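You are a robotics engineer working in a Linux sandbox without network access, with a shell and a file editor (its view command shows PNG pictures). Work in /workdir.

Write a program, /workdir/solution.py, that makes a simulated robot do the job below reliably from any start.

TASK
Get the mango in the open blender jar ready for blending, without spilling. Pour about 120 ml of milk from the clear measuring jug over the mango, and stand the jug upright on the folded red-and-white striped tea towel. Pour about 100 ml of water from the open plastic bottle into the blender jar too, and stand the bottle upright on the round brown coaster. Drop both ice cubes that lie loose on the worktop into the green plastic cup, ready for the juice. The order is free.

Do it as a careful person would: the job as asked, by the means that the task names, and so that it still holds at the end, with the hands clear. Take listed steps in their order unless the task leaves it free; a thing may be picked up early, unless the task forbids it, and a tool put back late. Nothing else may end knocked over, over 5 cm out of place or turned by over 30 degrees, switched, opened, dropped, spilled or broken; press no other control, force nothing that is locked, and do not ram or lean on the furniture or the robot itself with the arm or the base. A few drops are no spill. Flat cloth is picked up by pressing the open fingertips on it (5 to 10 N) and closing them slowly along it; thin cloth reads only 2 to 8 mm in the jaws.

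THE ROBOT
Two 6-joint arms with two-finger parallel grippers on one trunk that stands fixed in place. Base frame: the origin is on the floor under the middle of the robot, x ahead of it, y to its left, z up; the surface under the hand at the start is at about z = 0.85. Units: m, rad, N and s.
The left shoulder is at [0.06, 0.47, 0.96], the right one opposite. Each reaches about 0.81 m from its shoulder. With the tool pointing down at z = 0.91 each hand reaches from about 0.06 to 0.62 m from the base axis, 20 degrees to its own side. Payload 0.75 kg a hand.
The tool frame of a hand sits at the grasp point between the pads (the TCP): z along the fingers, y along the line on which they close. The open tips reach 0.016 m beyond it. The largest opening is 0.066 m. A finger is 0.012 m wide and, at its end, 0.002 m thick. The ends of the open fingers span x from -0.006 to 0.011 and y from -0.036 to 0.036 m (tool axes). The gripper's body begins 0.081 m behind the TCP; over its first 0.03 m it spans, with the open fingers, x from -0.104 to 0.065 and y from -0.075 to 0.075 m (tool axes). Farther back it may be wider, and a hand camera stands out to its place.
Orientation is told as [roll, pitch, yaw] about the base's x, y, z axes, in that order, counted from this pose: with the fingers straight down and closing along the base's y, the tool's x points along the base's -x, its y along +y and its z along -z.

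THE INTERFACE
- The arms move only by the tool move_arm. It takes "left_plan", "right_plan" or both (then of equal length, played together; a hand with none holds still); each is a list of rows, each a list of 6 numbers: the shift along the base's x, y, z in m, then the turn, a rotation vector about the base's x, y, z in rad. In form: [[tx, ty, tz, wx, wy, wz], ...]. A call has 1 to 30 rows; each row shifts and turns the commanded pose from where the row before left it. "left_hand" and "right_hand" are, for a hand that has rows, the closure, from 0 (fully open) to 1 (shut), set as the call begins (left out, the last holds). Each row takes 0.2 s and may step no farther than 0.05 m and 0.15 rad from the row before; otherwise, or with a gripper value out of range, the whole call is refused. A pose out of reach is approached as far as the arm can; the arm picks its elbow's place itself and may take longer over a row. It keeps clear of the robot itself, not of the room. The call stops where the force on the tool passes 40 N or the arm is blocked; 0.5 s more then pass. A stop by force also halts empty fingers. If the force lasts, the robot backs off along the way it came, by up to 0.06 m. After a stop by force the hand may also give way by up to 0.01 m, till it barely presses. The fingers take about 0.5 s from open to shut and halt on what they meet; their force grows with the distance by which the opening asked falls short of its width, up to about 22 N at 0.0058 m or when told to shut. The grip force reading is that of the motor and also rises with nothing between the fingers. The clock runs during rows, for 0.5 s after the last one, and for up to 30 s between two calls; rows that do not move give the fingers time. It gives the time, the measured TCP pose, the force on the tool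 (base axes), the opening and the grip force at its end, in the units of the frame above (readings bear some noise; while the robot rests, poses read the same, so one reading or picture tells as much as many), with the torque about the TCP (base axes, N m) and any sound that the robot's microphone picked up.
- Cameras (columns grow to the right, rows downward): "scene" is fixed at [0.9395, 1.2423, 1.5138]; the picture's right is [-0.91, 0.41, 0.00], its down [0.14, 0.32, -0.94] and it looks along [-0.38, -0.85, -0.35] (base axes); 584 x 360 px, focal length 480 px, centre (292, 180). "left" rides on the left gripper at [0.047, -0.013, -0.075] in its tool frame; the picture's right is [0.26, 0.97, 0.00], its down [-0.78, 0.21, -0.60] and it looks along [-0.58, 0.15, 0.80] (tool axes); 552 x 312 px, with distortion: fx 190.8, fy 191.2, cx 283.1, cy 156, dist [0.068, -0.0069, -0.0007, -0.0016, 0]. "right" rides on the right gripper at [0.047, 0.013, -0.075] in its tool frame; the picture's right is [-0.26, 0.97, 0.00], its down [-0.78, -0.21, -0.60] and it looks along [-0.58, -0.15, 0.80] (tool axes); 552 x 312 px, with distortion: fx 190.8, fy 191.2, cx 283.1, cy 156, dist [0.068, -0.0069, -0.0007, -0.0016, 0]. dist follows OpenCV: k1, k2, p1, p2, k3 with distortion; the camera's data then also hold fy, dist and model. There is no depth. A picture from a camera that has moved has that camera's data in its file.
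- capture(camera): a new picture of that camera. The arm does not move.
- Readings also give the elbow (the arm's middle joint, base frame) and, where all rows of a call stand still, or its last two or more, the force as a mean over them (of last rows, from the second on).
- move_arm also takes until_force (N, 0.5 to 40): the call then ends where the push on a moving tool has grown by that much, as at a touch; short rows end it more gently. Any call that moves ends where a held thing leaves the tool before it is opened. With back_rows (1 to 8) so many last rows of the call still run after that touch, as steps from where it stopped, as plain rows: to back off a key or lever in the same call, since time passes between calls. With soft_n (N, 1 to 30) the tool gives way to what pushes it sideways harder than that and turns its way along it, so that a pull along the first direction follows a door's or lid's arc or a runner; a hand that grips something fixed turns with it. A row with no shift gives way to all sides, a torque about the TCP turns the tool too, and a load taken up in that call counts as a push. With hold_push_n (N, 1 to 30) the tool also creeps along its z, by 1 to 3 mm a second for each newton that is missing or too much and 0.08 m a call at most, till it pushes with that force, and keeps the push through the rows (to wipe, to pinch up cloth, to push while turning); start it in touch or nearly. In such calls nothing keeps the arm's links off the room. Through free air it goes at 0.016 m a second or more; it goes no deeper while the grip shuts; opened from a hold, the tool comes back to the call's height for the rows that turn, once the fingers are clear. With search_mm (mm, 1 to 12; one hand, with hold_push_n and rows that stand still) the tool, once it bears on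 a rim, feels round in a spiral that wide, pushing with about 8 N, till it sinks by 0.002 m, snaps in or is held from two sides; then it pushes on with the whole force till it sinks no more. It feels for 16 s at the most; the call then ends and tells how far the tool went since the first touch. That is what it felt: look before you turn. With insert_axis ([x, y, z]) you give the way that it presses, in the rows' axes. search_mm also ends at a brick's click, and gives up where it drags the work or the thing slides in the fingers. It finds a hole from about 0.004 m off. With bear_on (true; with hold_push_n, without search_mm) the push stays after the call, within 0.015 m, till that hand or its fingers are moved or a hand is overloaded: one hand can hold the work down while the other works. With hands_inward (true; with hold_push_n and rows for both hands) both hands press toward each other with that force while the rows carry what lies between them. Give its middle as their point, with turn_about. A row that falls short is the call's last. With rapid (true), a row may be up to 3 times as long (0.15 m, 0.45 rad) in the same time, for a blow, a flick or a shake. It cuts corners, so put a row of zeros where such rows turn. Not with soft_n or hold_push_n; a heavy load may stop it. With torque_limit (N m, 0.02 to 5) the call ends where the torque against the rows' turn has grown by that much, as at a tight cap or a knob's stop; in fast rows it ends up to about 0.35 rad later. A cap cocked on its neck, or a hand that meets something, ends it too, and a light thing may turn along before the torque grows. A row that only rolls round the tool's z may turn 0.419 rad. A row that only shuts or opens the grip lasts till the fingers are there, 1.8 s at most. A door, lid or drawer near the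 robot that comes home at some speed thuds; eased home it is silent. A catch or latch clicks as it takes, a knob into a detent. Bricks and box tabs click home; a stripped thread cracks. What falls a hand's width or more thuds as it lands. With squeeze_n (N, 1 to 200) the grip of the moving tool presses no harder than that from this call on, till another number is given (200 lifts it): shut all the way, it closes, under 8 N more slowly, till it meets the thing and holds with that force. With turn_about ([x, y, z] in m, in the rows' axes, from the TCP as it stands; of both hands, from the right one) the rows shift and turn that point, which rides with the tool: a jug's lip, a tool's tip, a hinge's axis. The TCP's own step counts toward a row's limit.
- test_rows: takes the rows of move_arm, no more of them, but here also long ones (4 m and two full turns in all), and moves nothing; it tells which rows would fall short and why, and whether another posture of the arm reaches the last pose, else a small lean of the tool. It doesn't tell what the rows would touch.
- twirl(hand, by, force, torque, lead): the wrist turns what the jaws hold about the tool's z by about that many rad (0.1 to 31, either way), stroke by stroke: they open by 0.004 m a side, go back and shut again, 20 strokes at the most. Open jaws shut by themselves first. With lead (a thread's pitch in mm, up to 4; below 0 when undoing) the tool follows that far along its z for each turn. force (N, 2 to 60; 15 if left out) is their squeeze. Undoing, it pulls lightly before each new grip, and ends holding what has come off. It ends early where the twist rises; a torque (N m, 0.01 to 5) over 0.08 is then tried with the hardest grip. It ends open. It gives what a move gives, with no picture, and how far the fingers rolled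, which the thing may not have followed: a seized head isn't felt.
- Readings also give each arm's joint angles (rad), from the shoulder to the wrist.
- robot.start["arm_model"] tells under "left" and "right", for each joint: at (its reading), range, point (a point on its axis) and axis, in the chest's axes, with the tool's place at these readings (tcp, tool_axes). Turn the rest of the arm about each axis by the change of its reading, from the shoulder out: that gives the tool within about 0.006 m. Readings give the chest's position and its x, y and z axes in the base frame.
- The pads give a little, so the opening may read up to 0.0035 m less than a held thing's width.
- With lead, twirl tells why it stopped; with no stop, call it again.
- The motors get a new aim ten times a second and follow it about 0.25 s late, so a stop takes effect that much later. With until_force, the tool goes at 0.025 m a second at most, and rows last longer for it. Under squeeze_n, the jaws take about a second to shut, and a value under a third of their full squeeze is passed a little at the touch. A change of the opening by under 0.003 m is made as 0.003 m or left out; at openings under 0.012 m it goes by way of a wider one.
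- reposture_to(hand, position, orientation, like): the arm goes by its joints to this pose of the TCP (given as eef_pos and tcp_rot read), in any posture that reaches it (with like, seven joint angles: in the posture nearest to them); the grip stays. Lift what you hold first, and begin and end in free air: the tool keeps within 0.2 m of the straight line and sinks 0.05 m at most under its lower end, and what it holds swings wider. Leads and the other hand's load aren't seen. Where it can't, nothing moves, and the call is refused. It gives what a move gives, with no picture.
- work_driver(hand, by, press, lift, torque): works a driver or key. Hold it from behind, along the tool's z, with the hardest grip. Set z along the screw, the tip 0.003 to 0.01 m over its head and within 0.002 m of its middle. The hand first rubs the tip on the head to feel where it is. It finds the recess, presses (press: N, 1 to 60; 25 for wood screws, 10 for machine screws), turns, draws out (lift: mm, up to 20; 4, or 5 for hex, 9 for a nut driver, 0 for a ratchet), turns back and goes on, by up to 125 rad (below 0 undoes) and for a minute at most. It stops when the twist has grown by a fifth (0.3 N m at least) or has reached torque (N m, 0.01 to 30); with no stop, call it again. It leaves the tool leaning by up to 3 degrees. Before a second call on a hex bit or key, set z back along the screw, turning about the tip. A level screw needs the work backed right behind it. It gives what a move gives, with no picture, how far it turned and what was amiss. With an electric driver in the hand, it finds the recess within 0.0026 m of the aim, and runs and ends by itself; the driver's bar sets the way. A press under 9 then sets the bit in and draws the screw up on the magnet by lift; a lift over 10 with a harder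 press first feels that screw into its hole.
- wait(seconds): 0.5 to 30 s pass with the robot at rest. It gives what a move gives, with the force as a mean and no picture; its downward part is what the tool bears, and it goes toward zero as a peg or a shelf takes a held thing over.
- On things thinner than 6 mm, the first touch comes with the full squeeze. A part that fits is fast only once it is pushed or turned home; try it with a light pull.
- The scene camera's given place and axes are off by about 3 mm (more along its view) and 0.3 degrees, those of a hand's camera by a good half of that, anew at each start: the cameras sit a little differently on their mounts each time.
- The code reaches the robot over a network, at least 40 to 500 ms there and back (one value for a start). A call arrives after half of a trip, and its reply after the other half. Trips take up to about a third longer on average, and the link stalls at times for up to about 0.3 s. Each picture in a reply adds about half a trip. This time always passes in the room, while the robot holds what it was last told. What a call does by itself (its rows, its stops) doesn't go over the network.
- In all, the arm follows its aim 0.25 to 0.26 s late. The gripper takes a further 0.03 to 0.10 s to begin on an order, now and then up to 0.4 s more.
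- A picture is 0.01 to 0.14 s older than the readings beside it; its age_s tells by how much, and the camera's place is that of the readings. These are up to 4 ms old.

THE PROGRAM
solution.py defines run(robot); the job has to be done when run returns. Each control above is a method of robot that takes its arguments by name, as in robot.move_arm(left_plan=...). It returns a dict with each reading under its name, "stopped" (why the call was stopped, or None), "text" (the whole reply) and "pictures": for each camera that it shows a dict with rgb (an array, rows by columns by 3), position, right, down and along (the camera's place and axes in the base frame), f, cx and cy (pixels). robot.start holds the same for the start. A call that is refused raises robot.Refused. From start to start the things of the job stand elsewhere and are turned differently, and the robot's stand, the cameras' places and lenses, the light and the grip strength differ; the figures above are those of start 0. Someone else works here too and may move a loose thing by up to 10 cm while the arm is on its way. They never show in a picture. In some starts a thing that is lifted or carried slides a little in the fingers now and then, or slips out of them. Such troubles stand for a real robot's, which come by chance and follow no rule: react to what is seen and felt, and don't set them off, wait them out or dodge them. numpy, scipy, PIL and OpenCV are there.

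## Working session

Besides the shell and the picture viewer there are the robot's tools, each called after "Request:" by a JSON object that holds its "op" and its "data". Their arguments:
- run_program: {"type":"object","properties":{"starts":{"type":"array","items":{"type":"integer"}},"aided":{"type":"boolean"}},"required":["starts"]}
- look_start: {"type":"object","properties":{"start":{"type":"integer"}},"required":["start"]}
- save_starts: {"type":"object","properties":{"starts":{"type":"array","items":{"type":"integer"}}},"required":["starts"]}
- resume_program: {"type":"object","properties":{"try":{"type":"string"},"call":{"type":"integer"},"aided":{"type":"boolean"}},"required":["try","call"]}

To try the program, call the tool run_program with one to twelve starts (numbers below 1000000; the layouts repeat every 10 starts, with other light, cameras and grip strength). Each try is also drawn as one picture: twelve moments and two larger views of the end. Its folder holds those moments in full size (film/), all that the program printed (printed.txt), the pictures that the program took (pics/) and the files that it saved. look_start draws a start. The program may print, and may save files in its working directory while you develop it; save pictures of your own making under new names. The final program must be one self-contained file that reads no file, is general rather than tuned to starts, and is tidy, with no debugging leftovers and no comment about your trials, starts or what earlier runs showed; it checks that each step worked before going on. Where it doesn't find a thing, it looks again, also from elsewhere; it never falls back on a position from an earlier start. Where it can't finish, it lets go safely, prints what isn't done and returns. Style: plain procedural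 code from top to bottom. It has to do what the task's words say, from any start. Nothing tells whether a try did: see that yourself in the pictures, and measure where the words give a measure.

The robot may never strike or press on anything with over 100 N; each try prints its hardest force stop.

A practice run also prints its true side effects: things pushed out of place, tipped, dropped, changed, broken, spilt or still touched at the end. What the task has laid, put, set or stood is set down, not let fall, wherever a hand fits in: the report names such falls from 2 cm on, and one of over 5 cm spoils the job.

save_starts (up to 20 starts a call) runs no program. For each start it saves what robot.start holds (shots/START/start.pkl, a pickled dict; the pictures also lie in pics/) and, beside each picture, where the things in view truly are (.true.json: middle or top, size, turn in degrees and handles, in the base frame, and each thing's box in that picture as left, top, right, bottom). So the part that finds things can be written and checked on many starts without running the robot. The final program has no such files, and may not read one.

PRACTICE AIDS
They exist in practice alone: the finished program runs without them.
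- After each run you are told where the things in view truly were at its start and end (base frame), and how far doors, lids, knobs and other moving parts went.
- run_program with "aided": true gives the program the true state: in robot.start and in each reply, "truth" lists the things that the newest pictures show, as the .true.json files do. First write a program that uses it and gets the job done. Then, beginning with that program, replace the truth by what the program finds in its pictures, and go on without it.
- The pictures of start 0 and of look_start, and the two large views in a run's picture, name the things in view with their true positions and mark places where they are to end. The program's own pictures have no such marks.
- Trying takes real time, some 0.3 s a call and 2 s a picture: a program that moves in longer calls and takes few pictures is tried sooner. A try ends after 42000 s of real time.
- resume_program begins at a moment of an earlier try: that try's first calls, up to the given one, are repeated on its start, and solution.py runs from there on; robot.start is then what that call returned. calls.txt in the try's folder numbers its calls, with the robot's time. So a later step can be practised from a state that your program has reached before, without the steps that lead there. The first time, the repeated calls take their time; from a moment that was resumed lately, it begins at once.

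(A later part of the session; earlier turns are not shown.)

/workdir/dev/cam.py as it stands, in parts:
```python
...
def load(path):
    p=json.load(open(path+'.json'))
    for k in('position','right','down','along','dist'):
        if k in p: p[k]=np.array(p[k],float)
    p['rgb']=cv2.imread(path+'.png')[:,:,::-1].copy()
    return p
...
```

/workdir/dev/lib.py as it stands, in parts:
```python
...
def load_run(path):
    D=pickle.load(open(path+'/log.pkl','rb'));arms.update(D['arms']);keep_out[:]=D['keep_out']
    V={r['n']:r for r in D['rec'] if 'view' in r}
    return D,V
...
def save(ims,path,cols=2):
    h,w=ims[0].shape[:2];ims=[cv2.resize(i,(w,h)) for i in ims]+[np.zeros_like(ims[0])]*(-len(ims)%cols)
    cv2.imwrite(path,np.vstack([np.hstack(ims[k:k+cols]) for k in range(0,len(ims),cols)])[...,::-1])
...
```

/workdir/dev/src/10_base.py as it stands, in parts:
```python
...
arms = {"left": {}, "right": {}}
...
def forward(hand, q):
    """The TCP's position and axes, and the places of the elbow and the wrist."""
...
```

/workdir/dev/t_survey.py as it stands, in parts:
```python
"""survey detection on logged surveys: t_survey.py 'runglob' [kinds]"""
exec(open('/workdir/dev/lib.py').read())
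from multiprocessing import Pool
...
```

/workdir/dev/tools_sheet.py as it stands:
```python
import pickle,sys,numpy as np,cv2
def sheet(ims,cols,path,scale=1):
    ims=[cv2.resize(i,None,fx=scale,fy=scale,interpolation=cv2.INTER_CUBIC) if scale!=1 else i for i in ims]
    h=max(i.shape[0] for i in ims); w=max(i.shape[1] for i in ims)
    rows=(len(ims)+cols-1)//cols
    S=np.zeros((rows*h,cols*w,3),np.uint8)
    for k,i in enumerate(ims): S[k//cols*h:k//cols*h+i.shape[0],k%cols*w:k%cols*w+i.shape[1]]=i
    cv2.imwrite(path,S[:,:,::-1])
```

Request:
{"op": "run_program", "data": {"starts": [40,41,42,43,44,45,46,47,48,49], "aided": true}}

```text
start 40: the program ran to its end; ended at 546 s after 400 calls; force stops 0; side effects: water bottle is still touched; picture: runs/031_start40/film.png
truly, at the start (base frame, m): measuring jug middle [0.304, -0.139, 0.922], turned 98.0 degrees; blender jar middle [0.48, 0.076, 0.966], turned -90.0 degrees; folded tea towel middle [0.611, -0.185, 0.858], turned 92.0 degrees; water bottle middle [0.462, 0.243, 0.956], turned 5.0 degrees; coaster middle [0.423, 0.491, 0.853], turned 80.0 degrees; plastic cup middle [0.305, 0.044, 0.9], turned 18.0 degrees; ice cube middle [0.285, 0.258, 0.861], turned 46.0 degrees; tea strainer middle [0.35, -0.4, 0.874], turned -90.0 degrees; drinking glass middle [0.55, -0.5, 0.912], turned -30.0 degrees; drinking glass middle [0.54, -0.37, 0.912], turned -50.0 degrees; spoon middle [0.29, 0.8, 0.859], turned -90.0 degrees; mango middle [0.618, 0.448, 0.883], turned -28.0 degrees; mango piece middle [0.485, 0.12, 0.989], turned -16.0 degrees; mango piece middle [0.456, 0.115, 0.952], turned -101.0 degrees
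truly, at the end (base frame, m): measuring jug middle [0.304, -0.139, 0.922], turned 98.0 degrees; blender jar middle [0.48, 0.076, 0.966], turned -90.0 degrees; folded tea towel middle [0.611, -0.185, 0.858], turned 92.0 degrees; water bottle middle [0.463, 0.248, 1.067], turned -20.0 degrees; coaster middle [0.423, 0.491, 0.853], turned 80.0 degrees; plastic cup middle [0.305, 0.044, 0.9], turned 18.0 degrees; mango piece middle [0.485, 0.12, 0.989], turned -16.0 degrees; mango piece middle [0.466, 0.084, 0.975], turned -21.0 degrees; blender base middle [0.69, 0.2, 0.931], turned -90.0 degrees; tea strainer middle [0.35, -0.4, 0.874], turned -90.0 degrees; mango middle [0.618, 0.448, 0.883], turned -28.0 degrees; drinking glass middle [0.55, -0.5, 0.912], turned -30.0 degrees; drinking glass middle [0.54, -0.37, 0.912], turned -50.0 degrees; mango middle [0.65, 0.527, 0.884], turned -20.0 degrees; green tray middle [0.681, 0.514, 0.864], turned -115.0 degrees
truly, parts that move: blender speed dial turns from 0 (shut) to 120 (open) degrees: 0 at the start, 0 to 0 on the way, 0 at the end; drive coupling turns from 0 (shut) to 360 (open) degrees: -0 at the start, -0 to -0 on the way, -0 at the end; pulse button slides from 0 (shut) to 3 (open) mm: -0 at the start, -0 to -0 on the way, -0 at the end; top counter drawer slides from 0 (shut) to 475 (open) mm: 0 at the start, 0 to 0 on the way, 0 at the end
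Trouble: nothing bears the bottle.
Trouble: nothing bears the bottle.
Trouble: nothing bears the bottle.
Trouble: nothing bears the bottle.
Poured 100 ml of water.
Trouble: the left arm finds no safe way to its rest.
Trouble: the left arm finds no safe way to its rest.
Trouble: the left arm finds no safe way to its rest.
Trouble: the left arm finds no safe way to its rest.
Poured 0 ml of milk.
Trouble: the left arm finds no safe way to the cup.
Trouble: the left arm finds no safe way to the cup.
Trouble: the left arm finds no safe way to the cup.
Trouble: the left arm finds no safe way to the cup.
Trouble: the left arm finds no safe way to the cup.
Trouble: the left arm finds no safe way to the cup.
Trouble: the left arm finds no safe way to the cup.
Trouble: the left arm finds no safe way to the cup.
Trouble: the left arm finds no safe way to its rest.
Trouble: the left arm finds no safe way to its rest.
Trouble: the left arm finds no safe way to its rest.
Trouble: the left arm finds no safe way to its rest.
Not done: standing the bottle on the coaster; pouring 120 ml of milk; standing the jug on the towel; dropping 2 of the ice cubes into the cup.

start 41: the program ran to its end; ended at 480 s after 339 calls; force stops 0; side effects: none; picture: runs/031_start41/film.png
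truly, at the start (base frame, m): measuring jug middle [0.281, -0.243, 0.922], turned 84.0 degrees; blender jar middle [0.48, 0.026, 0.966], turned -90.0 degrees; folded tea towel middle [0.629, -0.236, 0.858], turned -174.0 degrees; water bottle middle [0.368, 0.204, 0.956], turned -117.0 degrees; coaster middle [0.353, 0.357, 0.853], turned 163.0 degrees; plastic cup middle [0.26, 0.033, 0.9], turned -3.0 degrees; tea strainer middle [0.35, -0.45, 0.874], turned -90.0 degrees; drinking glass middle [0.54, -0.42, 0.912], turned -50.0 degrees; drinking glass middle [0.55, -0.55, 0.912], turned -30.0 degrees; spoon middle [0.29, 0.75, 0.859], turned -90.0 degrees; mango middle [0.618, 0.398, 0.883], turned -28.0 degrees; mango middle [0.65, 0.477, 0.884], turned -20.0 degrees
truly, at the end (base frame, m): measuring jug middle [0.621, -0.222, 0.939], turned 102.0 degrees; blender jar middle [0.48, 0.026, 0.966], turned -90.0 degrees; folded tea towel middle [0.629, -0.241, 0.858], turned -172.0 degrees; water bottle middle [0.349, 0.354, 0.962], turned -56.0 degrees; coaster middle [0.353, 0.357, 0.853], turned 163.0 degrees; plastic cup middle [0.26, 0.035, 0.9], turned -3.0 degrees; ice cube middle [0.255, 0.047, 0.888], turned 108.0 degrees; tea strainer middle [0.35, -0.45, 0.874], turned -90.0 degrees; drinking glass middle [0.54, -0.42, 0.912], turned -50.0 degrees; drinking glass middle [0.55, -0.55, 0.912], turned -30.0 degrees; mango middle [0.618, 0.398, 0.883], turned -28.0 degrees; mango middle [0.65, 0.477, 0.884], turned -20.0 degrees
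truly, parts that move: blender speed dial turns from 0 (shut) to 120 (open) degrees: 0 at the start, 0 to 0 on the way, 0 at the end; drive coupling turns from 0 (shut) to 360 (open) degrees: -0 at the start, -0 to -0 on the way, -0 at the end; pulse button slides from 0 (shut) to 3 (open) mm: -0 at the start, -0 to -0 on the way, -0 at the end; safety pin slides from 0 (shut) to 5 (open) mm: -0 at the start, -0 to -0 on the way, -0 at the end; left counter cupboard door turns from 0 (shut) to 108 (open) degrees: 0 at the start, 0 to 0 on the way, 0 at the end
Trouble: the bottle's label isn't seen in the fingers.
Trouble: the bottle's label isn't seen in the fingers.
Trouble: the bottle's label isn't seen in the fingers.
Poured 102 ml of water.
Poured 123 ml of milk.
Done.

start 42: the program ran to its end; ended at 389 s after 295 calls; force stops 0; side effects: none; picture: runs/031_start42/film.png
truly, at the start (base frame, m): measuring jug middle [0.317, -0.246, 0.922], turned 158.0 degrees; blender jar middle [0.48, -0.024, 0.966], turned -90.0 degrees; folded tea towel middle [0.563, -0.227, 0.858], turned 100.0 degrees; water bottle middle [0.422, 0.174, 0.956], turned 18.0 degrees; coaster middle [0.334, 0.359, 0.853], turned -72.0 degrees; plastic cup middle [0.352, -0.067, 0.9], turned 172.0 degrees; tea strainer middle [0.35, -0.5, 0.874], turned -90.0 degrees; drinking glass middle [0.54, -0.47, 0.912], turned -50.0 degrees; spoon middle [0.29, 0.7, 0.859], turned -90.0 degrees; drinking glass middle [0.55, -0.6, 0.912], turned -30.0 degrees; mango middle [0.618, 0.348, 0.883], turned -28.0 degrees
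truly, at the end (base frame, m): measuring jug middle [0.548, -0.218, 0.939], turned 163.0 degrees; blender jar middle [0.48, -0.024, 0.966], turned -90.0 degrees; folded tea towel middle [0.568, -0.231, 0.858], turned 101.0 degrees; water bottle middle [0.335, 0.367, 0.962], turned -19.0 degrees; coaster middle [0.334, 0.359, 0.853], turned -72.0 degrees; plastic cup middle [0.352, -0.067, 0.9], turned 172.0 degrees; tea strainer middle [0.35, -0.5, 0.874], turned -90.0 degrees; drinking glass middle [0.54, -0.47, 0.912], turned -50.0 degrees; drinking glass middle [0.55, -0.6, 0.912], turned -30.0 degrees; mango middle [0.618, 0.348, 0.883], turned -28.0 degrees
truly, parts that move: blender speed dial turns from 0 (shut) to 120 (open) degrees: 0 at the start, 0 to 0 on the way, 0 at the end; drive coupling turns from 0 (shut) to 360 (open) degrees: -0 at the start, -0 to -0 on the way, -0 at the end; pulse button slides from 0 (shut) to 3 (open) mm: -0 at the start, -0 to -0 on the way, -0 at the end; safety pin slides from 0 (shut) to 5 (open) mm: -0 at the start, -0 to -0 on the way, -0 at the end; left counter cupboard door turns from 0 (shut) to 108 (open) degrees: 0 at the start, 0 to 0 on the way, 0 at the end
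Poured 105 ml of water.
Poured 118 ml of milk.
Done.

start 43: the program ran to its end; ended at 520 s after 342 calls; force stops 0; side effects: none; picture: runs/031_start43/film.png
truly, at the start (base frame, m): measuring jug middle [0.322, -0.177, 0.922], turned -31.0 degrees; blender jar middle [0.48, 0.026, 0.966], turned -90.0 degrees; folded tea towel middle [0.636, -0.227, 0.858], turned -28.0 degrees; water bottle middle [0.413, 0.212, 0.956], turned 171.0 degrees; coaster middle [0.401, 0.352, 0.853], turned -44.0 degrees; plastic cup middle [0.263, 0.0, 0.9], turned 11.0 degrees; tea strainer middle [0.35, -0.45, 0.874], turned -90.0 degrees; drinking glass middle [0.54, -0.42, 0.912], turned -50.0 degrees; drinking glass middle [0.55, -0.55, 0.912], turned -30.0 degrees; spoon middle [0.29, 0.75, 0.859], turned -90.0 degrees; mango middle [0.618, 0.398, 0.883], turned -28.0 degrees; mango middle [0.65, 0.477, 0.884], turned -20.0 degrees
truly, at the end (base frame, m): measuring jug middle [0.619, -0.244, 0.939], turned -129.0 degrees; blender jar middle [0.48, 0.026, 0.966], turned -90.0 degrees; folded tea towel middle [0.637, -0.224, 0.858], turned -29.0 degrees; water bottle middle [0.415, 0.207, 0.956], turned -109.0 degrees; coaster middle [0.401, 0.352, 0.853], turned -44.0 degrees; plastic cup middle [0.263, 0.001, 0.9], turned 12.0 degrees; tea strainer middle [0.35, -0.45, 0.874], turned -90.0 degrees; drinking glass middle [0.54, -0.42, 0.912], turned -50.0 degrees; drinking glass middle [0.55, -0.55, 0.912], turned -30.0 degrees; mango middle [0.618, 0.398, 0.883], turned -28.0 degrees; mango middle [0.65, 0.477, 0.884], turned -20.0 degrees
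truly, parts that move: blender speed dial turns from 0 (shut) to 120 (open) degrees: 0 at the start, 0 to 0 on the way, 0 at the end; drive coupling turns from 0 (shut) to 360 (open) degrees: -0 at the start, -0 to -0 on the way, -0 at the end; pulse button slides from 0 (shut) to 3 (open) mm: -0 at the start, -0 to -0 on the way, -0 at the end; top counter drawer slides from 0 (shut) to 475 (open) mm: 0 at the start, 0 to 0 on the way, 0 at the end
Trouble: the bottle's label isn't seen in the fingers.
Trouble: the bottle's label isn't seen in the fingers.
Trouble: the bottle's label isn't seen in the fingers.
Trouble: the bottle's label isn't seen in the fingers.
Poured 0 ml of water.
Poured 120 ml of milk.
Trouble: the ice cube 2 isn't found.
Trouble: no ice cube is found.
Trouble: no ice cube is found.
Trouble: no ice cube is found.
Not done: pouring 100 ml of water; standing the bottle on the coaster; dropping 1 of the ice cubes into the cup.

start 44: the program ran to its end; ended at 461 s after 297 calls; force stops 0; side effects: none; picture: runs/031_start44/film.png
truly, at the start (base frame, m): measuring jug middle [0.358, -0.237, 0.922], turned 97.0 degrees; blender jar middle [0.53, -0.024, 0.966], turned -90.0 degrees; folded tea towel middle [0.583, -0.259, 0.858], turned 158.0 degrees; water bottle middle [0.446, 0.186, 0.956], turned 44.0 degrees; coaster middle [0.377, 0.353, 0.853], turned 87.0 degrees; plastic cup middle [0.334, -0.065, 0.9], turned 106.0 degrees; ice cube middle [0.293, 0.191, 0.861], turned 111.0 degrees; tea strainer middle [0.4, -0.5, 0.874], turned -90.0 degrees; spoon middle [0.34, 0.7, 0.859], turned -90.0 degrees; drinking glass middle [0.59, -0.47, 0.912], turned -50.0 degrees; drinking glass middle [0.6, -0.6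, 0.912], turned -30.0 degrees
truly, at the end (base frame, m): measuring jug middle [0.577, -0.236, 0.939], turned 111.0 degrees; blender jar middle [0.53, -0.024, 0.966], turned -90.0 degrees; folded tea towel middle [0.584, -0.262, 0.858], turned 158.0 degrees; water bottle middle [0.376, 0.353, 0.962], turned 4.0 degrees; coaster middle [0.377, 0.353, 0.853], turned 87.0 degrees; plastic cup middle [0.333, -0.066, 0.9], turned 105.0 degrees; tea strainer middle [0.4, -0.5, 0.874], turned -90.0 degrees; drinking glass middle [0.59, -0.47, 0.912], turned -50.0 degrees; drinking glass middle [0.6, -0.6, 0.912], turned -30.0 degrees
truly, parts that move: blender speed dial turns from 0 (shut) to 120 (open) degrees: 0 at the start, 0 to 0 on the way, 0 at the end; pulse button slides from 0 (shut) to 3 (open) mm: -0 at the start, -0 to -0 on the way, -0 at the end; drive coupling turns from 0 (shut) to 360 (open) degrees: -0 at the start, -0 to -0 on the way, -0 at the end; top counter drawer slides from 0 (shut) to 475 (open) mm: 0 at the start, 0 to 0 on the way, 0 at the end; left counter cupboard door turns from 0 (shut) to 108 (open) degrees: 0 at the start, 0 to 0 on the way, 0 at the end
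Poured 96 ml of water.
Poured 123 ml of milk.
Done.

start 45: the program ran to its end; ended at 408 s after 298 calls; force stops 0; side effects: none; picture: runs/031_start45/film.png
truly, at the start (base frame, m): measuring jug middle [0.349, -0.271, 0.922], turned -40.0 degrees; blender jar middle [0.48, -0.024, 0.966], turned -90.0 degrees; folded tea towel middle [0.637, -0.223, 0.858], turned 90.0 degrees; water bottle middle [0.395, 0.132, 0.956], turned 179.0 degrees; coaster middle [0.383, 0.294, 0.853], turned 97.0 degrees; plastic cup middle [0.268, -0.092, 0.9], turned 55.0 degrees; ice cube middle [0.382, -0.035, 0.861], turned 164.0 degrees; tea strainer middle [0.35, -0.5, 0.874], turned -90.0 degrees; drinking glass middle [0.54, -0.47, 0.912], turned -50.0 degrees; spoon middle [0.29, 0.7, 0.859], turned -90.0 degrees; drinking glass middle [0.55, -0.6, 0.912], turned -30.0 degrees; mango middle [0.618, 0.348, 0.883], turned -28.0 degrees; mango middle [0.65, 0.427, 0.884], turned -20.0 degrees
truly, at the end (base frame, m): measuring jug middle [0.646, -0.247, 0.939], turned -105.0 degrees; blender jar middle [0.48, -0.024, 0.966], turned -90.0 degrees; folded tea towel middle [0.643, -0.221, 0.858], turned 91.0 degrees; water bottle middle [0.384, 0.298, 0.962], turned -111.0 degrees; coaster middle [0.383, 0.294, 0.853], turned 97.0 degrees; plastic cup middle [0.266, -0.092, 0.9], turned 56.0 degrees; tea strainer middle [0.35, -0.5, 0.874], turned -90.0 degrees; drinking glass middle [0.54, -0.47, 0.912], turned -50.0 degrees; drinking glass middle [0.55, -0.6, 0.912], turned -30.0 degrees; mango middle [0.618, 0.348, 0.883], turned -28.0 degrees
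truly, parts that move: blender speed dial turns from 0 (shut) to 120 (open) degrees: 0 at the start, 0 to 0 on the way, 0 at the end; drive coupling turns from 0 (shut) to 360 (open) degrees: -0 at the start, -0 to -0 on the way, -0 at the end; pulse button slides from 0 (shut) to 3 (open) mm: -0 at the start, -0 to -0 on the way, -0 at the end; safety pin slides from 0 (shut) to 5 (open) mm: -0 at the start, -0 to -0 on the way, -0 at the end
Poured 101 ml of water.
Poured 123 ml of milk.
Done.

start 46: the program ran to its end; ended at 401 s after 304 calls; force stops 0; side effects: none; picture: runs/031_start46/film.png
truly, at the start (base frame, m): measuring jug middle [0.367, -0.157, 0.922], turned 173.0 degrees; blender jar middle [0.53, 0.026, 0.966], turned -90.0 degrees; folded tea towel middle [0.689, -0.245, 0.858], turned 175.0 degrees; water bottle middle [0.359, 0.315, 0.956], turned 171.0 degrees; coaster middle [0.47, 0.32, 0.853], turned -90.0 degrees; ice cube middle [0.32, 0.214, 0.861], turned -107.0 degrees; plastic cup middle [0.341, 0.027, 0.9], turned -77.0 degrees; ice cube middle [0.405, 0.213, 0.861], turned 173.0 degrees; tea strainer middle [0.4, -0.45, 0.874], turned -90.0 degrees; drinking glass middle [0.59, -0.42, 0.912], turned -50.0 degrees; spoon middle [0.34, 0.75, 0.859], turned -90.0 degrees; drinking glass middle [0.6, -0.55, 0.912], turned -30.0 degrees
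truly, at the end (base frame, m): measuring jug middle [0.678, -0.227, 0.939], turned 104.0 degrees; blender jar middle [0.53, 0.026, 0.966], turned -90.0 degrees; folded tea towel middle [0.687, -0.252, 0.858], turned 177.0 degrees; water bottle middle [0.469, 0.322, 0.962], turned 151.0 degrees; coaster middle [0.47, 0.32, 0.853], turned -90.0 degrees; plastic cup middle [0.341, 0.027, 0.9], turned -77.0 degrees; ice cube middle [0.344, 0.017, 0.888], turned 172.0 degrees; tea strainer middle [0.4, -0.45, 0.874], turned -90.0 degrees; drinking glass middle [0.59, -0.42, 0.912], turned -50.0 degrees; drinking glass middle [0.6, -0.55, 0.912], turned -30.0 degrees
truly, parts that move: blender speed dial turns from 0 (shut) to 120 (open) degrees: 0 at the start, 0 to 0 on the way, 0 at the end; pulse button slides from 0 (shut) to 3 (open) mm: -0 at the start, -0 to -0 on the way, -0 at the end; drive coupling turns from 0 (shut) to 360 (open) degrees: -0 at the start, -0 to -0 on the way, -0 at the end
Poured 101 ml of water.
Poured 123 ml of milk.
Done.

start 47: the program ran to its end; ended at 465 s after 288 calls; force stops 0; side effects: none; picture: runs/031_start47/film.png
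truly, at the start (base frame, m): measuring jug middle [0.352, -0.216, 0.922], turned 130.0 degrees; blender jar middle [0.53, 0.026, 0.966], turned -90.0 degrees; folded tea towel middle [0.661, -0.212, 0.858], turned 98.0 degrees; water bottle middle [0.338, 0.222, 0.956], turned -136.0 degrees; coaster middle [0.413, 0.404, 0.853], turned 92.0 degrees; ice cube middle [0.359, 0.084, 0.861], turned 13.0 degrees; plastic cup middle [0.392, -0.016, 0.9], turned -178.0 degrees; tea strainer middle [0.4, -0.45, 0.874], turned -90.0 degrees; spoon middle [0.34, 0.75, 0.859], turned -90.0 degrees; drinking glass middle [0.59, -0.42, 0.912], turned -50.0 degrees; drinking glass middle [0.6, -0.55, 0.912], turned -30.0 degrees
truly, at the end (base frame, m): measuring jug middle [0.646, -0.2, 0.939], turned 151.0 degrees; blender jar middle [0.53, 0.026, 0.966], turned -90.0 degrees; folded tea towel middle [0.665, -0.217, 0.858], turned 99.0 degrees; water bottle middle [0.409, 0.401, 0.962], turned -75.0 degrees; coaster middle [0.413, 0.404, 0.853], turned 92.0 degrees; plastic cup middle [0.392, -0.016, 0.9], turned -178.0 degrees; tea strainer middle [0.4, -0.45, 0.874], turned -90.0 degrees; drinking glass middle [0.59, -0.42, 0.912], turned -50.0 degrees; drinking glass middle [0.6, -0.55, 0.912], turned -30.0 degrees
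truly, parts that move: blender speed dial turns from 0 (shut) to 120 (open) degrees: 0 at the start, 0 to 0 on the way, 0 at the end; drive coupling turns from 0 (shut) to 360 (open) degrees: -0 at the start, -0 to -0 on the way, -0 at the end; pulse button slides from 0 (shut) to 3 (open) mm: -0 at the start, -0 to -0 on the way, -0 at the end; top counter drawer slides from 0 (shut) to 475 (open) mm: 0 at the start, 0 to 0 on the way, 0 at the end; left counter cupboard door turns from 0 (shut) to 108 (open) degrees: 0 at the start, 0 to 0 on the way, 0 at the end
Poured 96 ml of water.
Poured 121 ml of milk.
Done.

start 48: the program ran to its end; ended at 642 s after 405 calls; force stops 0; side effects: spilled 25 ml or g; water bottle is still touched; something was spilt; picture: runs/031_start48/film.png
truly, at the start (base frame, m): measuring jug middle [0.313, -0.346, 0.922], turned -9.0 degrees; blender jar middle [0.48, -0.074, 0.966], turned -90.0 degrees; folded tea towel middle [0.613, -0.318, 0.858], turned -159.0 degrees; water bottle middle [0.391, 0.158, 0.956], turned 136.0 degrees; coaster middle [0.408, 0.344, 0.853], turned -21.0 degrees; plastic cup middle [0.319, -0.079, 0.9], turned -109.0 degrees; tea strainer middle [0.35, -0.55, 0.874], turned -90.0 degrees; spoon middle [0.29, 0.65, 0.859], turned -90.0 degrees; drinking glass middle [0.54, -0.52, 0.912], turned -50.0 degrees; drinking glass middle [0.55, -0.65, 0.912], turned -30.0 degrees; mango piece middle [0.586, 0.649, 0.867], turned -60.0 degrees
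truly, at the end (base frame, m): measuring jug middle [0.313, -0.346, 0.922], turned -9.0 degrees; blender jar middle [0.48, -0.074, 0.966], turned -90.0 degrees; folded tea towel middle [0.613, -0.318, 0.858], turned -159.0 degrees; water bottle middle [0.383, 0.155, 1.082], turned -171.0 degrees; coaster middle [0.408, 0.344, 0.853], turned -21.0 degrees; plastic cup middle [0.319, -0.079, 0.9], turned -109.0 degrees; mango piece middle [0.485, -0.03, 0.989], turned -16.0 degrees; blender speed dial middle [0.595, 0.05, 0.936], turned to 0.0 degrees (shut 0.0, open 120.0); mango middle [0.618, 0.298, 0.883], turned -28.0 degrees; tea strainer middle [0.35, -0.55, 0.874], turned -90.0 degrees; drive coupling middle [0.69, 0.05, 0.993], turned to -0.0 degrees (shut 0.0, open 360.0); blender base middle [0.69, 0.05, 0.931], turned -90.0 degrees; drinking glass middle [0.54, -0.52, 0.912], turned -50.0 degrees; mango middle [0.65, 0.377, 0.884], turned -20.0 degrees; green tray middle [0.681, 0.364, 0.864], turned -115.0 degrees; drinking glass middle [0.55, -0.65, 0.912], turned -30.0 degrees
truly, parts that move: blender speed dial turns from 0 (shut) to 120 (open) degrees: 0 at the start, 0 to 0 on the way, 0 at the end; pulse button slides from 0 (shut) to 3 (open) mm: -0 at the start, -0 to -0 on the way, -0 at the end; drive coupling turns from 0 (shut) to 360 (open) degrees: -0 at the start, -0 to -0 on the way, -0 at the end; top counter drawer slides from 0 (shut) to 475 (open) mm: 0 at the start, 0 to 0 on the way, 0 at the end
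Trouble: nothing bears the bottle.
Trouble: nothing bears the bottle.
Trouble: nothing bears the bottle.
Trouble: nothing bears the bottle.
Poured 102 ml of water.
Trouble: the left arm finds no safe way to its rest.
Trouble: the left arm finds no safe way to its rest.
Trouble: the left arm finds no safe way to its rest.
Trouble: the left arm finds no safe way to its rest.
Poured 0 ml of milk.
Trouble: the left arm finds no safe way to the cup.
Trouble: the left arm finds no safe way to the cup.
Trouble: the left arm finds no safe way to the cup.
Trouble: the left arm finds no safe way to the cup.
Trouble: the left arm finds no safe way to the cup.
Trouble: the left arm finds no safe way to the cup.
Trouble: the left arm finds no safe way to the cup.
Trouble: the left arm finds no safe way to the cup.
Trouble: the left arm finds no safe way to its rest.
Trouble: the left arm finds no safe way to its rest.
Trouble: the left arm finds no safe way to its rest.
Trouble: the left arm finds no safe way to its rest.
Not done: standing the bottle on the coaster; pouring 120 ml of milk; standing the jug on the towel; dropping 2 of the ice cubes into the cup.

start 49: the program ran to its end; ended at 627 s after 364 calls; force stops 0; side effects: water bottle is still touched; picture: runs/031_start49/film.png
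truly, at the start (base frame, m): measuring jug middle [0.328, -0.222, 0.922], turned 124.0 degrees; blender jar middle [0.48, 0.026, 0.966], turned -90.0 degrees; folded tea towel middle [0.567, -0.239, 0.858], turned -94.0 degrees; water bottle middle [0.283, 0.34, 0.956], turned -97.0 degrees; coaster middle [0.417, 0.383, 0.853], turned 173.0 degrees; ice cube middle [0.348, 0.246, 0.861], turned 176.0 degrees; plastic cup middle [0.287, 0.022, 0.9], turned 137.0 degrees; ice cube middle [0.379, 0.197, 0.861], turned 45.0 degrees; tea strainer middle [0.35, -0.45, 0.874], turned -90.0 degrees; drinking glass middle [0.54, -0.42, 0.912], turned -50.0 degrees; drinking glass middle [0.55, -0.55, 0.912], turned -30.0 degrees; spoon middle [0.29, 0.75, 0.859], turned -90.0 degrees; mango middle [0.618, 0.398, 0.883], turned -28.0 degrees; mango middle [0.65, 0.477, 0.884], turned -20.0 degrees
truly, at the end (base frame, m): measuring jug middle [0.328, -0.222, 0.922], turned 124.0 degrees; blender jar middle [0.48, 0.026, 0.966], turned -90.0 degrees; folded tea towel middle [0.567, -0.239, 0.858], turned -94.0 degrees; water bottle middle [0.284, 0.354, 1.069], turned -51.0 degrees; coaster middle [0.417, 0.383, 0.853], turned 173.0 degrees; plastic cup middle [0.287, 0.022, 0.9], turned 137.0 degrees; tea strainer middle [0.35, -0.45, 0.874], turned -90.0 degrees; mango piece middle [0.485, 0.07, 0.989], turned -16.0 degrees; mango piece middle [0.466, 0.034, 0.975], turned -21.0 degrees; drinking glass middle [0.54, -0.42, 0.912], turned -50.0 degrees; drinking glass middle [0.55, -0.55, 0.912], turned -30.0 degrees; blender speed dial middle [0.595, 0.15, 0.936], turned to 0.0 degrees (shut 0.0, open 120.0); mango middle [0.618, 0.398, 0.883], turned -28.0 degrees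; mango middle [0.65, 0.477, 0.884], turned -20.0 degrees; drive coupling middle [0.69, 0.15, 0.993], turned to -0.0 degrees (shut 0.0, open 360.0)
truly, parts that move: blender speed dial turns from 0 (shut) to 120 (open) degrees: 0 at the start, 0 to 0 on the way, 0 at the end; drive coupling turns from 0 (shut) to 360 (open) degrees: -0 at the start, -0 to -0 on the way, -0 at the end; pulse button slides from 0 (shut) to 3 (open) mm: -0 at the start, -0 to -0 on the way, -0 at the end; top counter drawer slides from 0 (shut) to 475 (open) mm: 0 at the start, 0 to 0 on the way, 0 at the end
Trouble: the bottle slid in the fingers.
Trouble: nothing bears the bottle.
Trouble: nothing bears the bottle.
Trouble: nothing bears the bottle.
Poured 109 ml of water.
Trouble: the left arm finds no safe way to its rest.
Trouble: the left arm finds no safe way to its rest.
Trouble: the left arm finds no safe way to its rest.
Trouble: the left arm finds no safe way to its rest.
Poured 0 ml of milk.
Trouble: the left arm finds no safe way to the cup.
Trouble: the left arm finds no safe way to the cup.
Trouble: the left arm finds no safe way to the cup.
Trouble: the left arm finds no safe way to the cup.
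Trouble: the left arm finds no safe way to the cup.
Trouble: the left arm finds no safe way to the cup.
Trouble: the left arm finds no safe way to the cup.
Trouble: the left arm finds no safe way to the cup.
Trouble: the left arm finds no safe way to its rest.
Trouble: the left arm finds no safe way to its rest.
Trouble: the left arm finds no safe way to its rest.
Trouble: the left arm finds no safe way to its rest.
Not done: standing the bottle on the coaster; pouring 120 ml of milk; standing the jug on the towel; dropping 2 of the ice cubes into the cup.
```

```bash
cd /workdir; cat /tmp/desc.py; for s in 40 41 42 43 44 45 46 47 48 49; do echo == $s; grep -E "touch|label drop" runs/031_start$s/log.txt | cut -c1-100; done
```

```text
import pickle,glob,sys,re,numpy as np
for run in sorted(sum([glob.glob('/workdir/runs/'+a) for a in sys.argv[1:]],[])):
  D=pickle.load(open(run+'/log.pkl','rb'));R={r['n']:r for r in D['rec']}
  for m in re.finditer(r'(\d+) +[\d.]+ touch (\w+) (\S+)',open(run+'/log.txt').read()):
    n=int(m[1]);h='left' if 'left_plan' in R[n]['args'] else 'right';k=n
    while R[k]['call']!='capture':k-=1
    k0=k-1;seq=[R[i] for i in range(k0,n+1) if i in R and R[i]['call']!='capture']
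    z=[r['reply'][h+'_eef_pos'][2] for r in seq];f=[r['reply'][h+'_force'][2] for r in seq]
    c=[sum(x[2] for x in r['args'].get(h+'_plan',[])) for r in seq]
    print(run[-11:],h[0],m[3],' '.join(('%.0f>'%(1000*c[i]) if abs(c[i]+.004)>1e-6 else '')+'%.1f(%.0f)'%(1000*(z[i]-z[i-1]),f[i]) for i in range(1,len(seq))))
== 40
 51   86.6 label drop -6.0 true [-12.   3.   0.]
 60   96.1 label drop 41.5 true [-13.   3.   1.]
 90  131.6 touch False -33.5 mm above plan [('1.0', [3])]
103  147.6 label drop 0.0 true [-8.  2. 42.]
106  155.1 label drop 0.0 true [-3.  4. 41.]
141  199.1 label drop 0.0 true [-7.  2. 41.]
172  235.2 touch False -31.9 mm above plan [('1.7', [3])]
179  245.4 label drop 0.0 true [-8.  1. 43.]
205  274.9 touch False -32.8 mm above plan [('1.2', [2])]
212  285.0 label drop -0.5 true [-7.  0. 43.]
241  317.6 touch False -33.0 mm above plan [('0.7', [3])]
271  355.3 touch False -31.5 mm above plan [('1.4', [3])]
304  398.8 touch False -31.4 mm above plan [('1.6', [3])]
337  450.4 touch False -30.7 mm above plan [('2.0', [1])]
370  503.5 touch False -31.0 mm above plan [('1.8', [1])]
398  541.1 touch False -32.2 mm above plan [('1.2', [1])]
== 41
 45   76.9 label drop -8.0 true [-13.   1.   1.]
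 52   84.7 label drop -8.0 true [-13.   0.   2.]
 55   91.8 label drop None true [-13.   0.   5.]
 66  109.0 label drop -7.5 true [-13.  -0.   1.]
 69  116.0 label drop None true [-13.   1.   5.]
 80  133.3 label drop -8.0 true [-14.  -0.   1.]
 83  140.3 label drop None true [-13.   0.   5.]
 94  157.5 label drop -8.0 true [-14.  -0.   2.]
 97  164.4 label drop -8.0 true [-14.   0.   4.]
141  214.1 label drop -8.0 true [-14.  -0.   2.]
161  236.4 touch True -2.2 mm above plan [('0.9', [1])]
264  369.3 touch True 6.1 mm above plan [('4.3', [3])]
== 42
 46   76.7 label drop 1.0 true [-4.  8. -1.]
 56   86.3 label drop 2.0 true [ 1.  9. -1.]
 59   93.3 label drop 1.5 true [-1.  9. -5.]
 96  135.4 label drop 0.5 true [ 1. 10. -0.]
120  159.7 touch True 8.1 mm above plan [('0.8', [1])]
216  283.4 touch True 1.4 mm above plan [('4.0', [0])]
== 43
 50   91.0 label drop None true [1. 2. 0.]
 60  103.1 label drop None true [ 1.  6. -3.]
 71  116.8 label drop None true [ 0.  5. -3.]
 82  130.5 label drop None true [ 0.  5. -2.]
106  162.7 touch True 2.7 mm above plan [('1.7', [3])]
202  310.2 touch True 0.7 mm above plan [('2.4', [0])]
== 44
 45   86.0 label drop 0.0 true [-1.  4.  1.]
 52   94.9 label drop 1.0 true [-2.  2.  1.]
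 55  102.9 label drop 1.5 true [-1.  2.  1.]
 86  147.0 label drop 0.5 true [-1.  3.  1.]
109  177.0 touch True -0.2 mm above plan [('1.0', [2])]
213  330.2 touch True 4.8 mm above plan [('3.4', [2])]
== 45
 51   82.8 label drop 0.0 true [-1.  0. -0.]
 59   91.9 label drop -0.5 true [-2. -1.  2.]
 62   98.9 label drop 0.0 true [-1. -1.  2.]
101  143.7 label drop 0.0 true [-3. -3.  1.]
123  167.9 touch True 0.8 mm above plan [('1.6', [2])]
218  294.1 touch True 9.2 mm above plan [('3.8', [6])]
== 46
 47   77.2 label drop -6.5 true [-5.  5.  1.]
 53   83.7 label drop -6.5 true [-5.  5.  1.]
 56   90.5 label drop -6.0 true [-5.  6. -2.]
 98  136.9 label drop -5.5 true [-5.  6.  1.]
122  162.6 touch True -0.2 mm above plan [('1.0', [1])]
228  297.2 touch True -1.0 mm above plan [('3.2', [0])]
== 47
 47   91.5 label drop -1.0 true [-3. -0.  0.]
 54  100.2 label drop -1.0 true [-3. -2.  1.]
 57  108.4 label drop -1.0 true [-3. -0.  2.]
 93  160.1 label drop -1.0 true [-2. -1.  1.]
114  188.4 touch True 0.0 mm above plan [('1.6', [2])]
212  339.9 touch True 2.9 mm above plan [('3.4', [0])]
== 48
 51  102.1 label drop 50.5 true [ 7. -0.  0.]
 79  141.2 touch False -32.6 mm above plan [('3.8', [5])]
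 88  155.8 label drop 2.5 true [ 1.  4. 50.]
 91  164.6 label drop 2.5 true [ 1.  6. 45.]
133  230.0 label drop 4.0 true [-3.  4. 50.]
163  273.3 touch False -32.1 mm above plan [('2.6', [6])]
170  285.1 label drop 5.0 true [-4. -6. 47.]
201  328.2 touch False -31.4 mm above plan [('3.3', [6])]
208  340.0 label drop 0.0 true [-3. -6. 52.]
237  380.4 touch False -32.7 mm above plan [('1.6', [6])]
270  429.2 touch False -32.9 mm above plan [('1.8', [6])]
305  482.3 touch False -31.8 mm above plan [('3.2', [7])]
334  529.0 touch False -32.2 mm above plan [('1.2', [5])]
366  580.5 touch False -31.7 mm above plan [('2.3', [6])]
401  634.0 touch False -34.2 mm above plan [('2.6', [6])]
== 49
 45   91.4 label drop 22.5 true [ -5.   3. -24.]
 60  112.6 touch True 1.9 mm above plan [('0.8', [2])]
 78  147.4 label drop 46.0 true [-6.  3.  1.]
100  177.5 touch False -30.3 mm above plan [('1.2', [1])]
110  193.0 label drop 0.5 true [-4.  5. 44.]
113  201.5 label drop 1.0 true [ 1.  6. 40.]
151  258.7 label drop 1.0 true [-3.  7. 44.]
163  275.3 label drop 1.0 true [-4. 10. 46.]
191  313.2 touch False -33.6 mm above plan [('1.9', [1])]
198  324.8 label drop 0.5 true [-4. 11. 46.]
227  364.4 touch False -33.0 mm above plan [('1.8', [1])]
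254  404.9 touch False -32.6 mm above plan [('1.3', [3])]
281  447.4 touch False -31.7 mm above plan [('1.8', [1])]
309  515.6 touch False -33.7 mm above plan [('1.8', [1])]
335  580.4 touch False -31.1 mm above plan [('0.4', [2])]
362  622.8 touch False -31.9 mm above plan [('1.0', [0])]
```

```bash
cd /workdir/dev; export OMP_NUM_THREADS=1 OPENBLAS_NUM_THREADS=1; cat > helddata.py <<'E'
"""collect in-hand views with truth -> held_RUN.pkl"""
exec(open('/workdir/dev/lib.py').read())
out=[]
for run in sorted(glob.glob('/workdir/runs/'+sys.argv[1]+'*')):
    D,V=load_run(run);k=0
    for r in D['rec']:
        if 'held' in r:
            t=[t for t in r['reply']['truth'] if t['name']=='water bottle'][0]
            v=r['view'];p,R=forward(v['hand'],v['q']+arms[v['hand']]['error'][:6])[:2]
            out.append(dict(run=run[-11:],n=r['n'],view=v,held=r['held'],truth=t,p=p,R=R,load=r['load'][v['hand']]))
pickle.dump(out,open('/workdir/dev/held_%s.pkl'%sys.argv[1],'wb'));print(len(out),out[0]['truth'])
E
python3 helddata.py 031; cat > /tmp/h1.py <<'E'
exec(open('/workdir/dev/lib.py').read())
H=pickle.load(open('/workdir/dev/held_031.pkl','rb'))
want=[(40,51),(40,60),(41,45),(41,55),(42,46),(43,50),(44,45),(46,47),(48,51),(49,45),(49,78),(49,113)]
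ims=[]
for s,n in want:
    e=[e for e in H if e['run'].endswith(str(s)) and e['n']==n][0]
    im=e['view']['rgb'].copy();cv2.putText(im,'%d/%d'%(s,n),(5,20),0,.6,(255,0,0),2);ims.append(im)
save(ims,'/tmp/o1.png',3)
E
python3 /tmp/h1.py
```

```text
54 {'name': 'water bottle', 'centre': [0.461, 0.244, 0.998], 'size': [0.064, 0.064, 0.213], 'yaw': 6.0, 'tilt': 2, 'foot_top_z': [0.89, 1.106]}
```

View /tmp/o1.png

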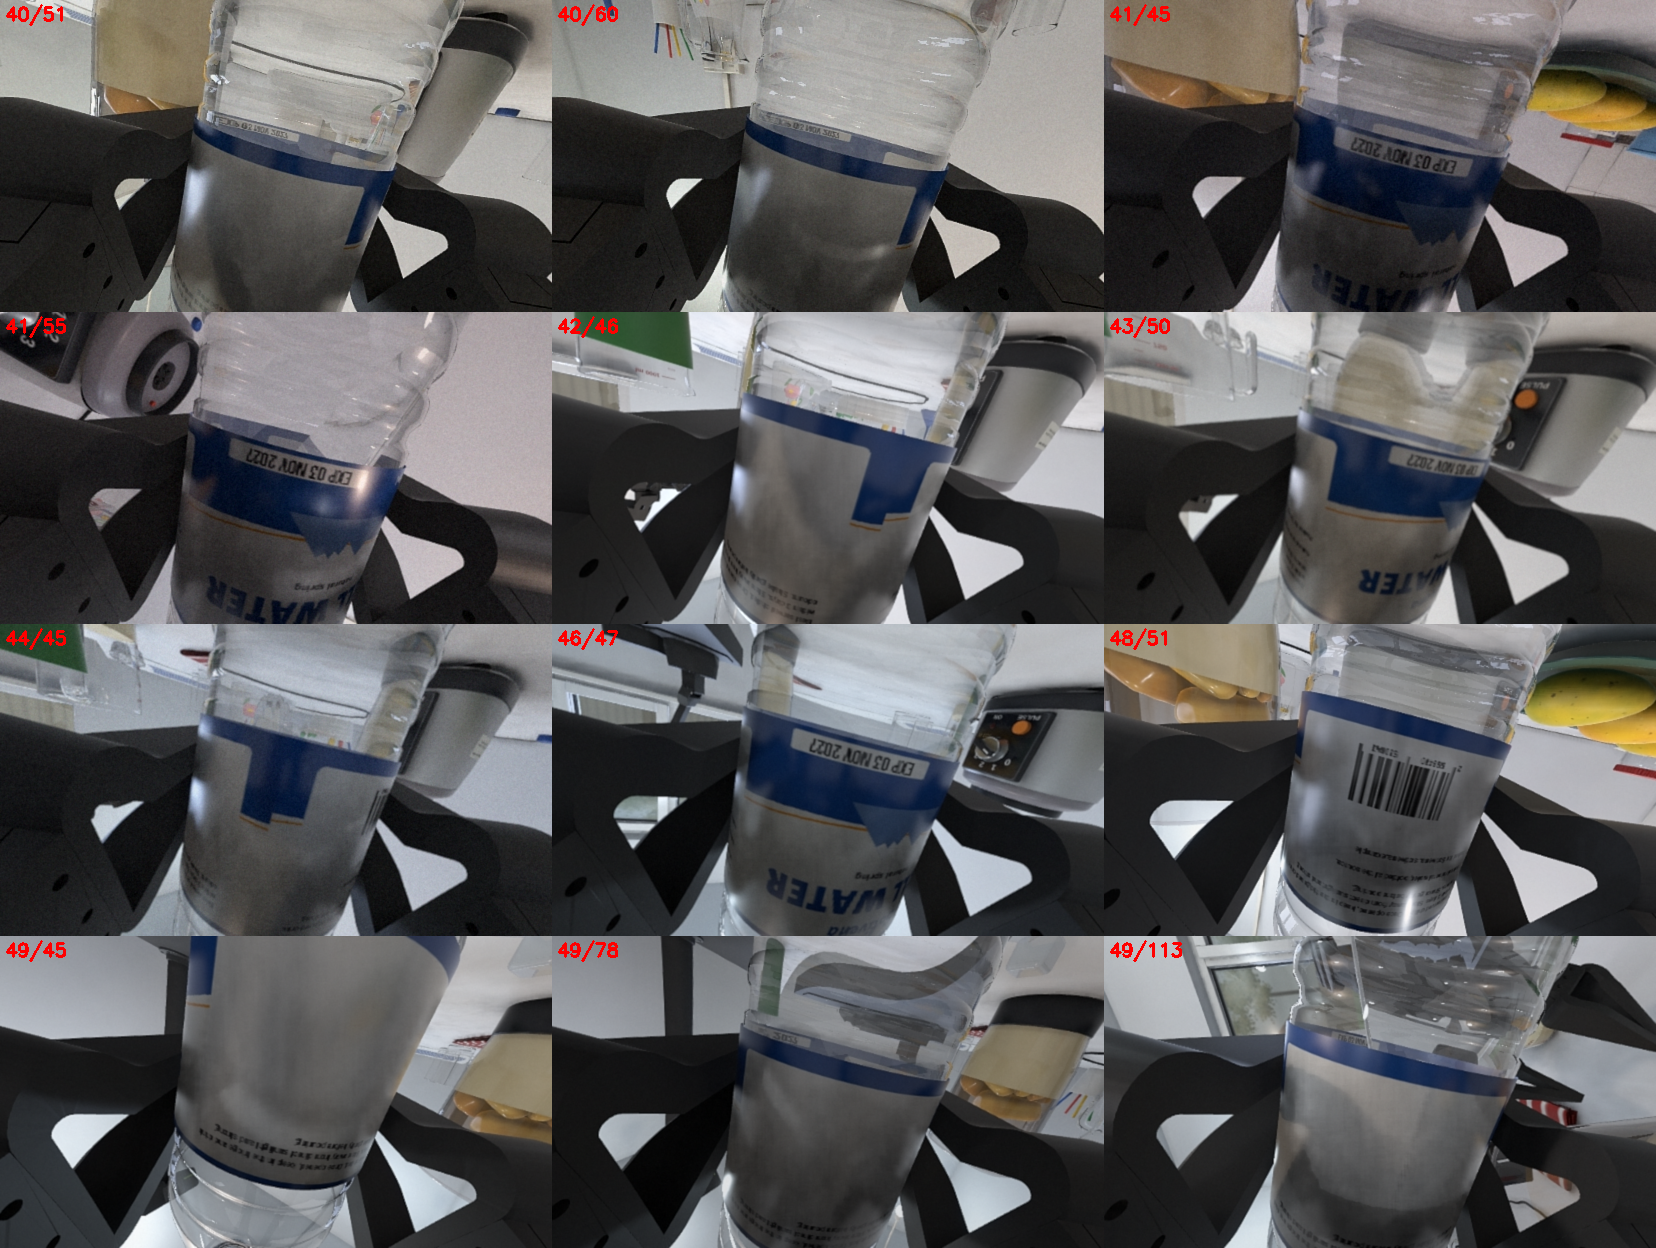

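```bash
cd /workdir/dev; export OMP_NUM_THREADS=1 OPENBLAS_NUM_THREADS=1; sed -n 12,60p ../runs/031_start44/log.txt | cut -c1-130; cat > /tmp/h2.py <<'E'
exec(open('/workdir/dev/lib.py').read())
import re
ims=[]
for s in (40,41,42,44,45,46,47,48,49):
    D,V=load_run('/workdir/runs/031_start%d'%s)
    ns=[int(m) for m in re.findall(r'(\d+) +[\d.]+ level',open('/workdir/runs/031_start%d/log.txt'%s).read())]
    im=V[ns[1]]['view']['rgb'][::-1,::-1].copy();cv2.putText(im,'%d/%d'%(s,ns[1]),(5,20),0,.6,(255,0,0),2);ims.append(im)
save(ims,'/tmp/o1.png',3)
E
python3 /tmp/h2.py
```

```text
      ice cube 1 [0.301 0.103] 0.79 [err 1 -1 -2deg] 
      ice cube 2 [0.291 0.19 ] 0.43 [err -2 -1 -10deg]
 35   69.6 left -> a view of the bottle cost 0.13 gap 0.143 [ 0.6 -0.4  1.8  0.1  1.3 -0.1] cpu 0.0
 36   69.6 recognise bottle 1 True [err -1 -1] of 0.38[err -1 -1] 0.37[err -1 -1] 0.37[err -1 -1] 0.07[err -94 69]
 37   72.0 left -> the bottle cost 0.33 gap 0.062 [ 0.3 -0.2  2.   0.6  0.8 -1. ] cpu 0.0
 38   72.0 in place? bottle True 0.61[err 0 -3] 0.61[err -0 -3] 0.62[err 0 -3] 0.24[err 7 -10]
 39   73.5 grip left 0.066 -> 0.0659 0.1
 42   82.4 grip left 0 -> 0.054 32.6
 45   86.0 label drop 0.0 true [-1.  4.  1.]
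 47   90.9 left -> the jar cost 0.93 gap 0.019 [ 0.7  0.4  1.   1.1  1.  -1. ] cpu 0.1
 48   93.0 right -> a view of the jar cost 0.32 gap 0.045 [ 0.9 -0.   1.5 -0.1  1.   0.2] cpu 0.0
 49   93.0 in place? jar True 0.67[err -2 -3] 0.67[err -2 -3] 0.20[err 98 -39] 0.20[err 98 -39]
 50   94.9 right -> a view of the level cost 2.44 gap 0.025 [ 0.7  0.1  1.8  0.2  0.6 -0.3] cpu 0.0
 51   94.9 in place? jar True 0.81[err -2 -3] 0.81[err -2 -3] 0.21[err 124 -10] 0.14[err -17 -30]
 52   94.9 label drop 1.0 true [-2.  2.  1.]
 53   94.9 level 113.6 [('10.0', [10])]
 55  102.9 label drop 1.5 true [-1.  2.  1.]
 56  102.9 level 113.7 [('68.3', [68])]
 58  105.8 level 113.7 [('70.2', [70])]
 60  108.4 level 113.7 [('72.3', [72])]
 62  111.0 level 113.6 [('74.2', [74])]
 64  113.6 level 113.7 [('76.4', [76])]
 66  116.2 level 113.7 [('77.8', [78])]
 68  118.7 level 113.8 [('80.1', [80])]
 70  121.3 level 113.7 [('81.5', [82])]
 72  123.9 level 115.4 [('84.1', [84])]
 74  126.5 level 121.7 [('85.8', [86])]
 76  128.8 level 126.0 [('86.4', [86])]
 78  131.0 level 128.5 [('86.7', [87])]
 80  133.2 level 130.8 [('86.7', [87])]
 82  136.9 level 131.6 [('78.7', [79])]
 84  144.2 level 131.6 [('12.3', [12])]
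 85  147.0 right -> its rest cost 0.00 gap 0.000 [ 0.  -0.3  1.6 -0.   1.9  0. ] cpu 0.0
 86  147.0 label drop 0.5 true [-1.  3.  1.]
 88  150.8 left -> the coaster cost 0.45 gap 0.036 [-0.1  0.1  2.   1.1  1.6 -2.3] cpu 0.1
 91  155.7 right -> a view of the coaster cost 1.36 gap 0.084 [ 1.3  0.7  1.  -0.3  0.6  0.4] cpu 0.1
 92  155.7 in place? coaster True 1.00[err -3 -2] 1.00[err -3 -2] 0.55[err 4 -3] 0.45[err -6 6]
109  177.0 touch True -0.2 mm above plan [('1.0', [2])]
110  179.6 grip left 0.066 -> 0.0659 0.0
113  188.9 grip left 0.066 -> 0.0659 0.0
116  193.7 right -> its rest cost 0.00 gap 0.000 [ 0.  -0.3  1.6 -0.   1.9  0. ] cpu 0.1
117  195.4 left -> a view of the bottle cost 0.22 gap 0.143 [-0.4 -0.2  1.6  0.5  1.9 -1.7] cpu 0.0
118  195.4 recognise bottle 1 True [err -3 -0] of 0.35[err -3 -0] 0.35[err -2 0] 0.14[err -122 40] 0.16[err -122 33]
119  198.1 left -> its rest cost 0.00 gap 0.000 [-0.  -0.3  1.6  0.   1.9 -0. ] cpu 0.0
120  199.9 right -> a view of the jug cost 0.17 gap 0.126 [ 0.6 -0.   1.3 -0.   1.9 -0.1] cpu 0.0
121  199.9 spout 277 clear 1.15
121  199.9 recognise jug 1 True [err 2 -0 0deg] of 0.70[err 2 -0] 0.41[err -1 6] 0.04[err -113 -14] 0.05[err -132 78]
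123  205.9 right -> the jug cost 2.91 gap 0.009 [ 1.5  0.1  2.4  1.6 -1.2 -0.7] cpu 0.2
124  208.2 left -> a view of the jug cost 1.01 gap 0.098 [ 1.   0.3  1.1  0.3  1.1 -0.4] cpu 0.0
```

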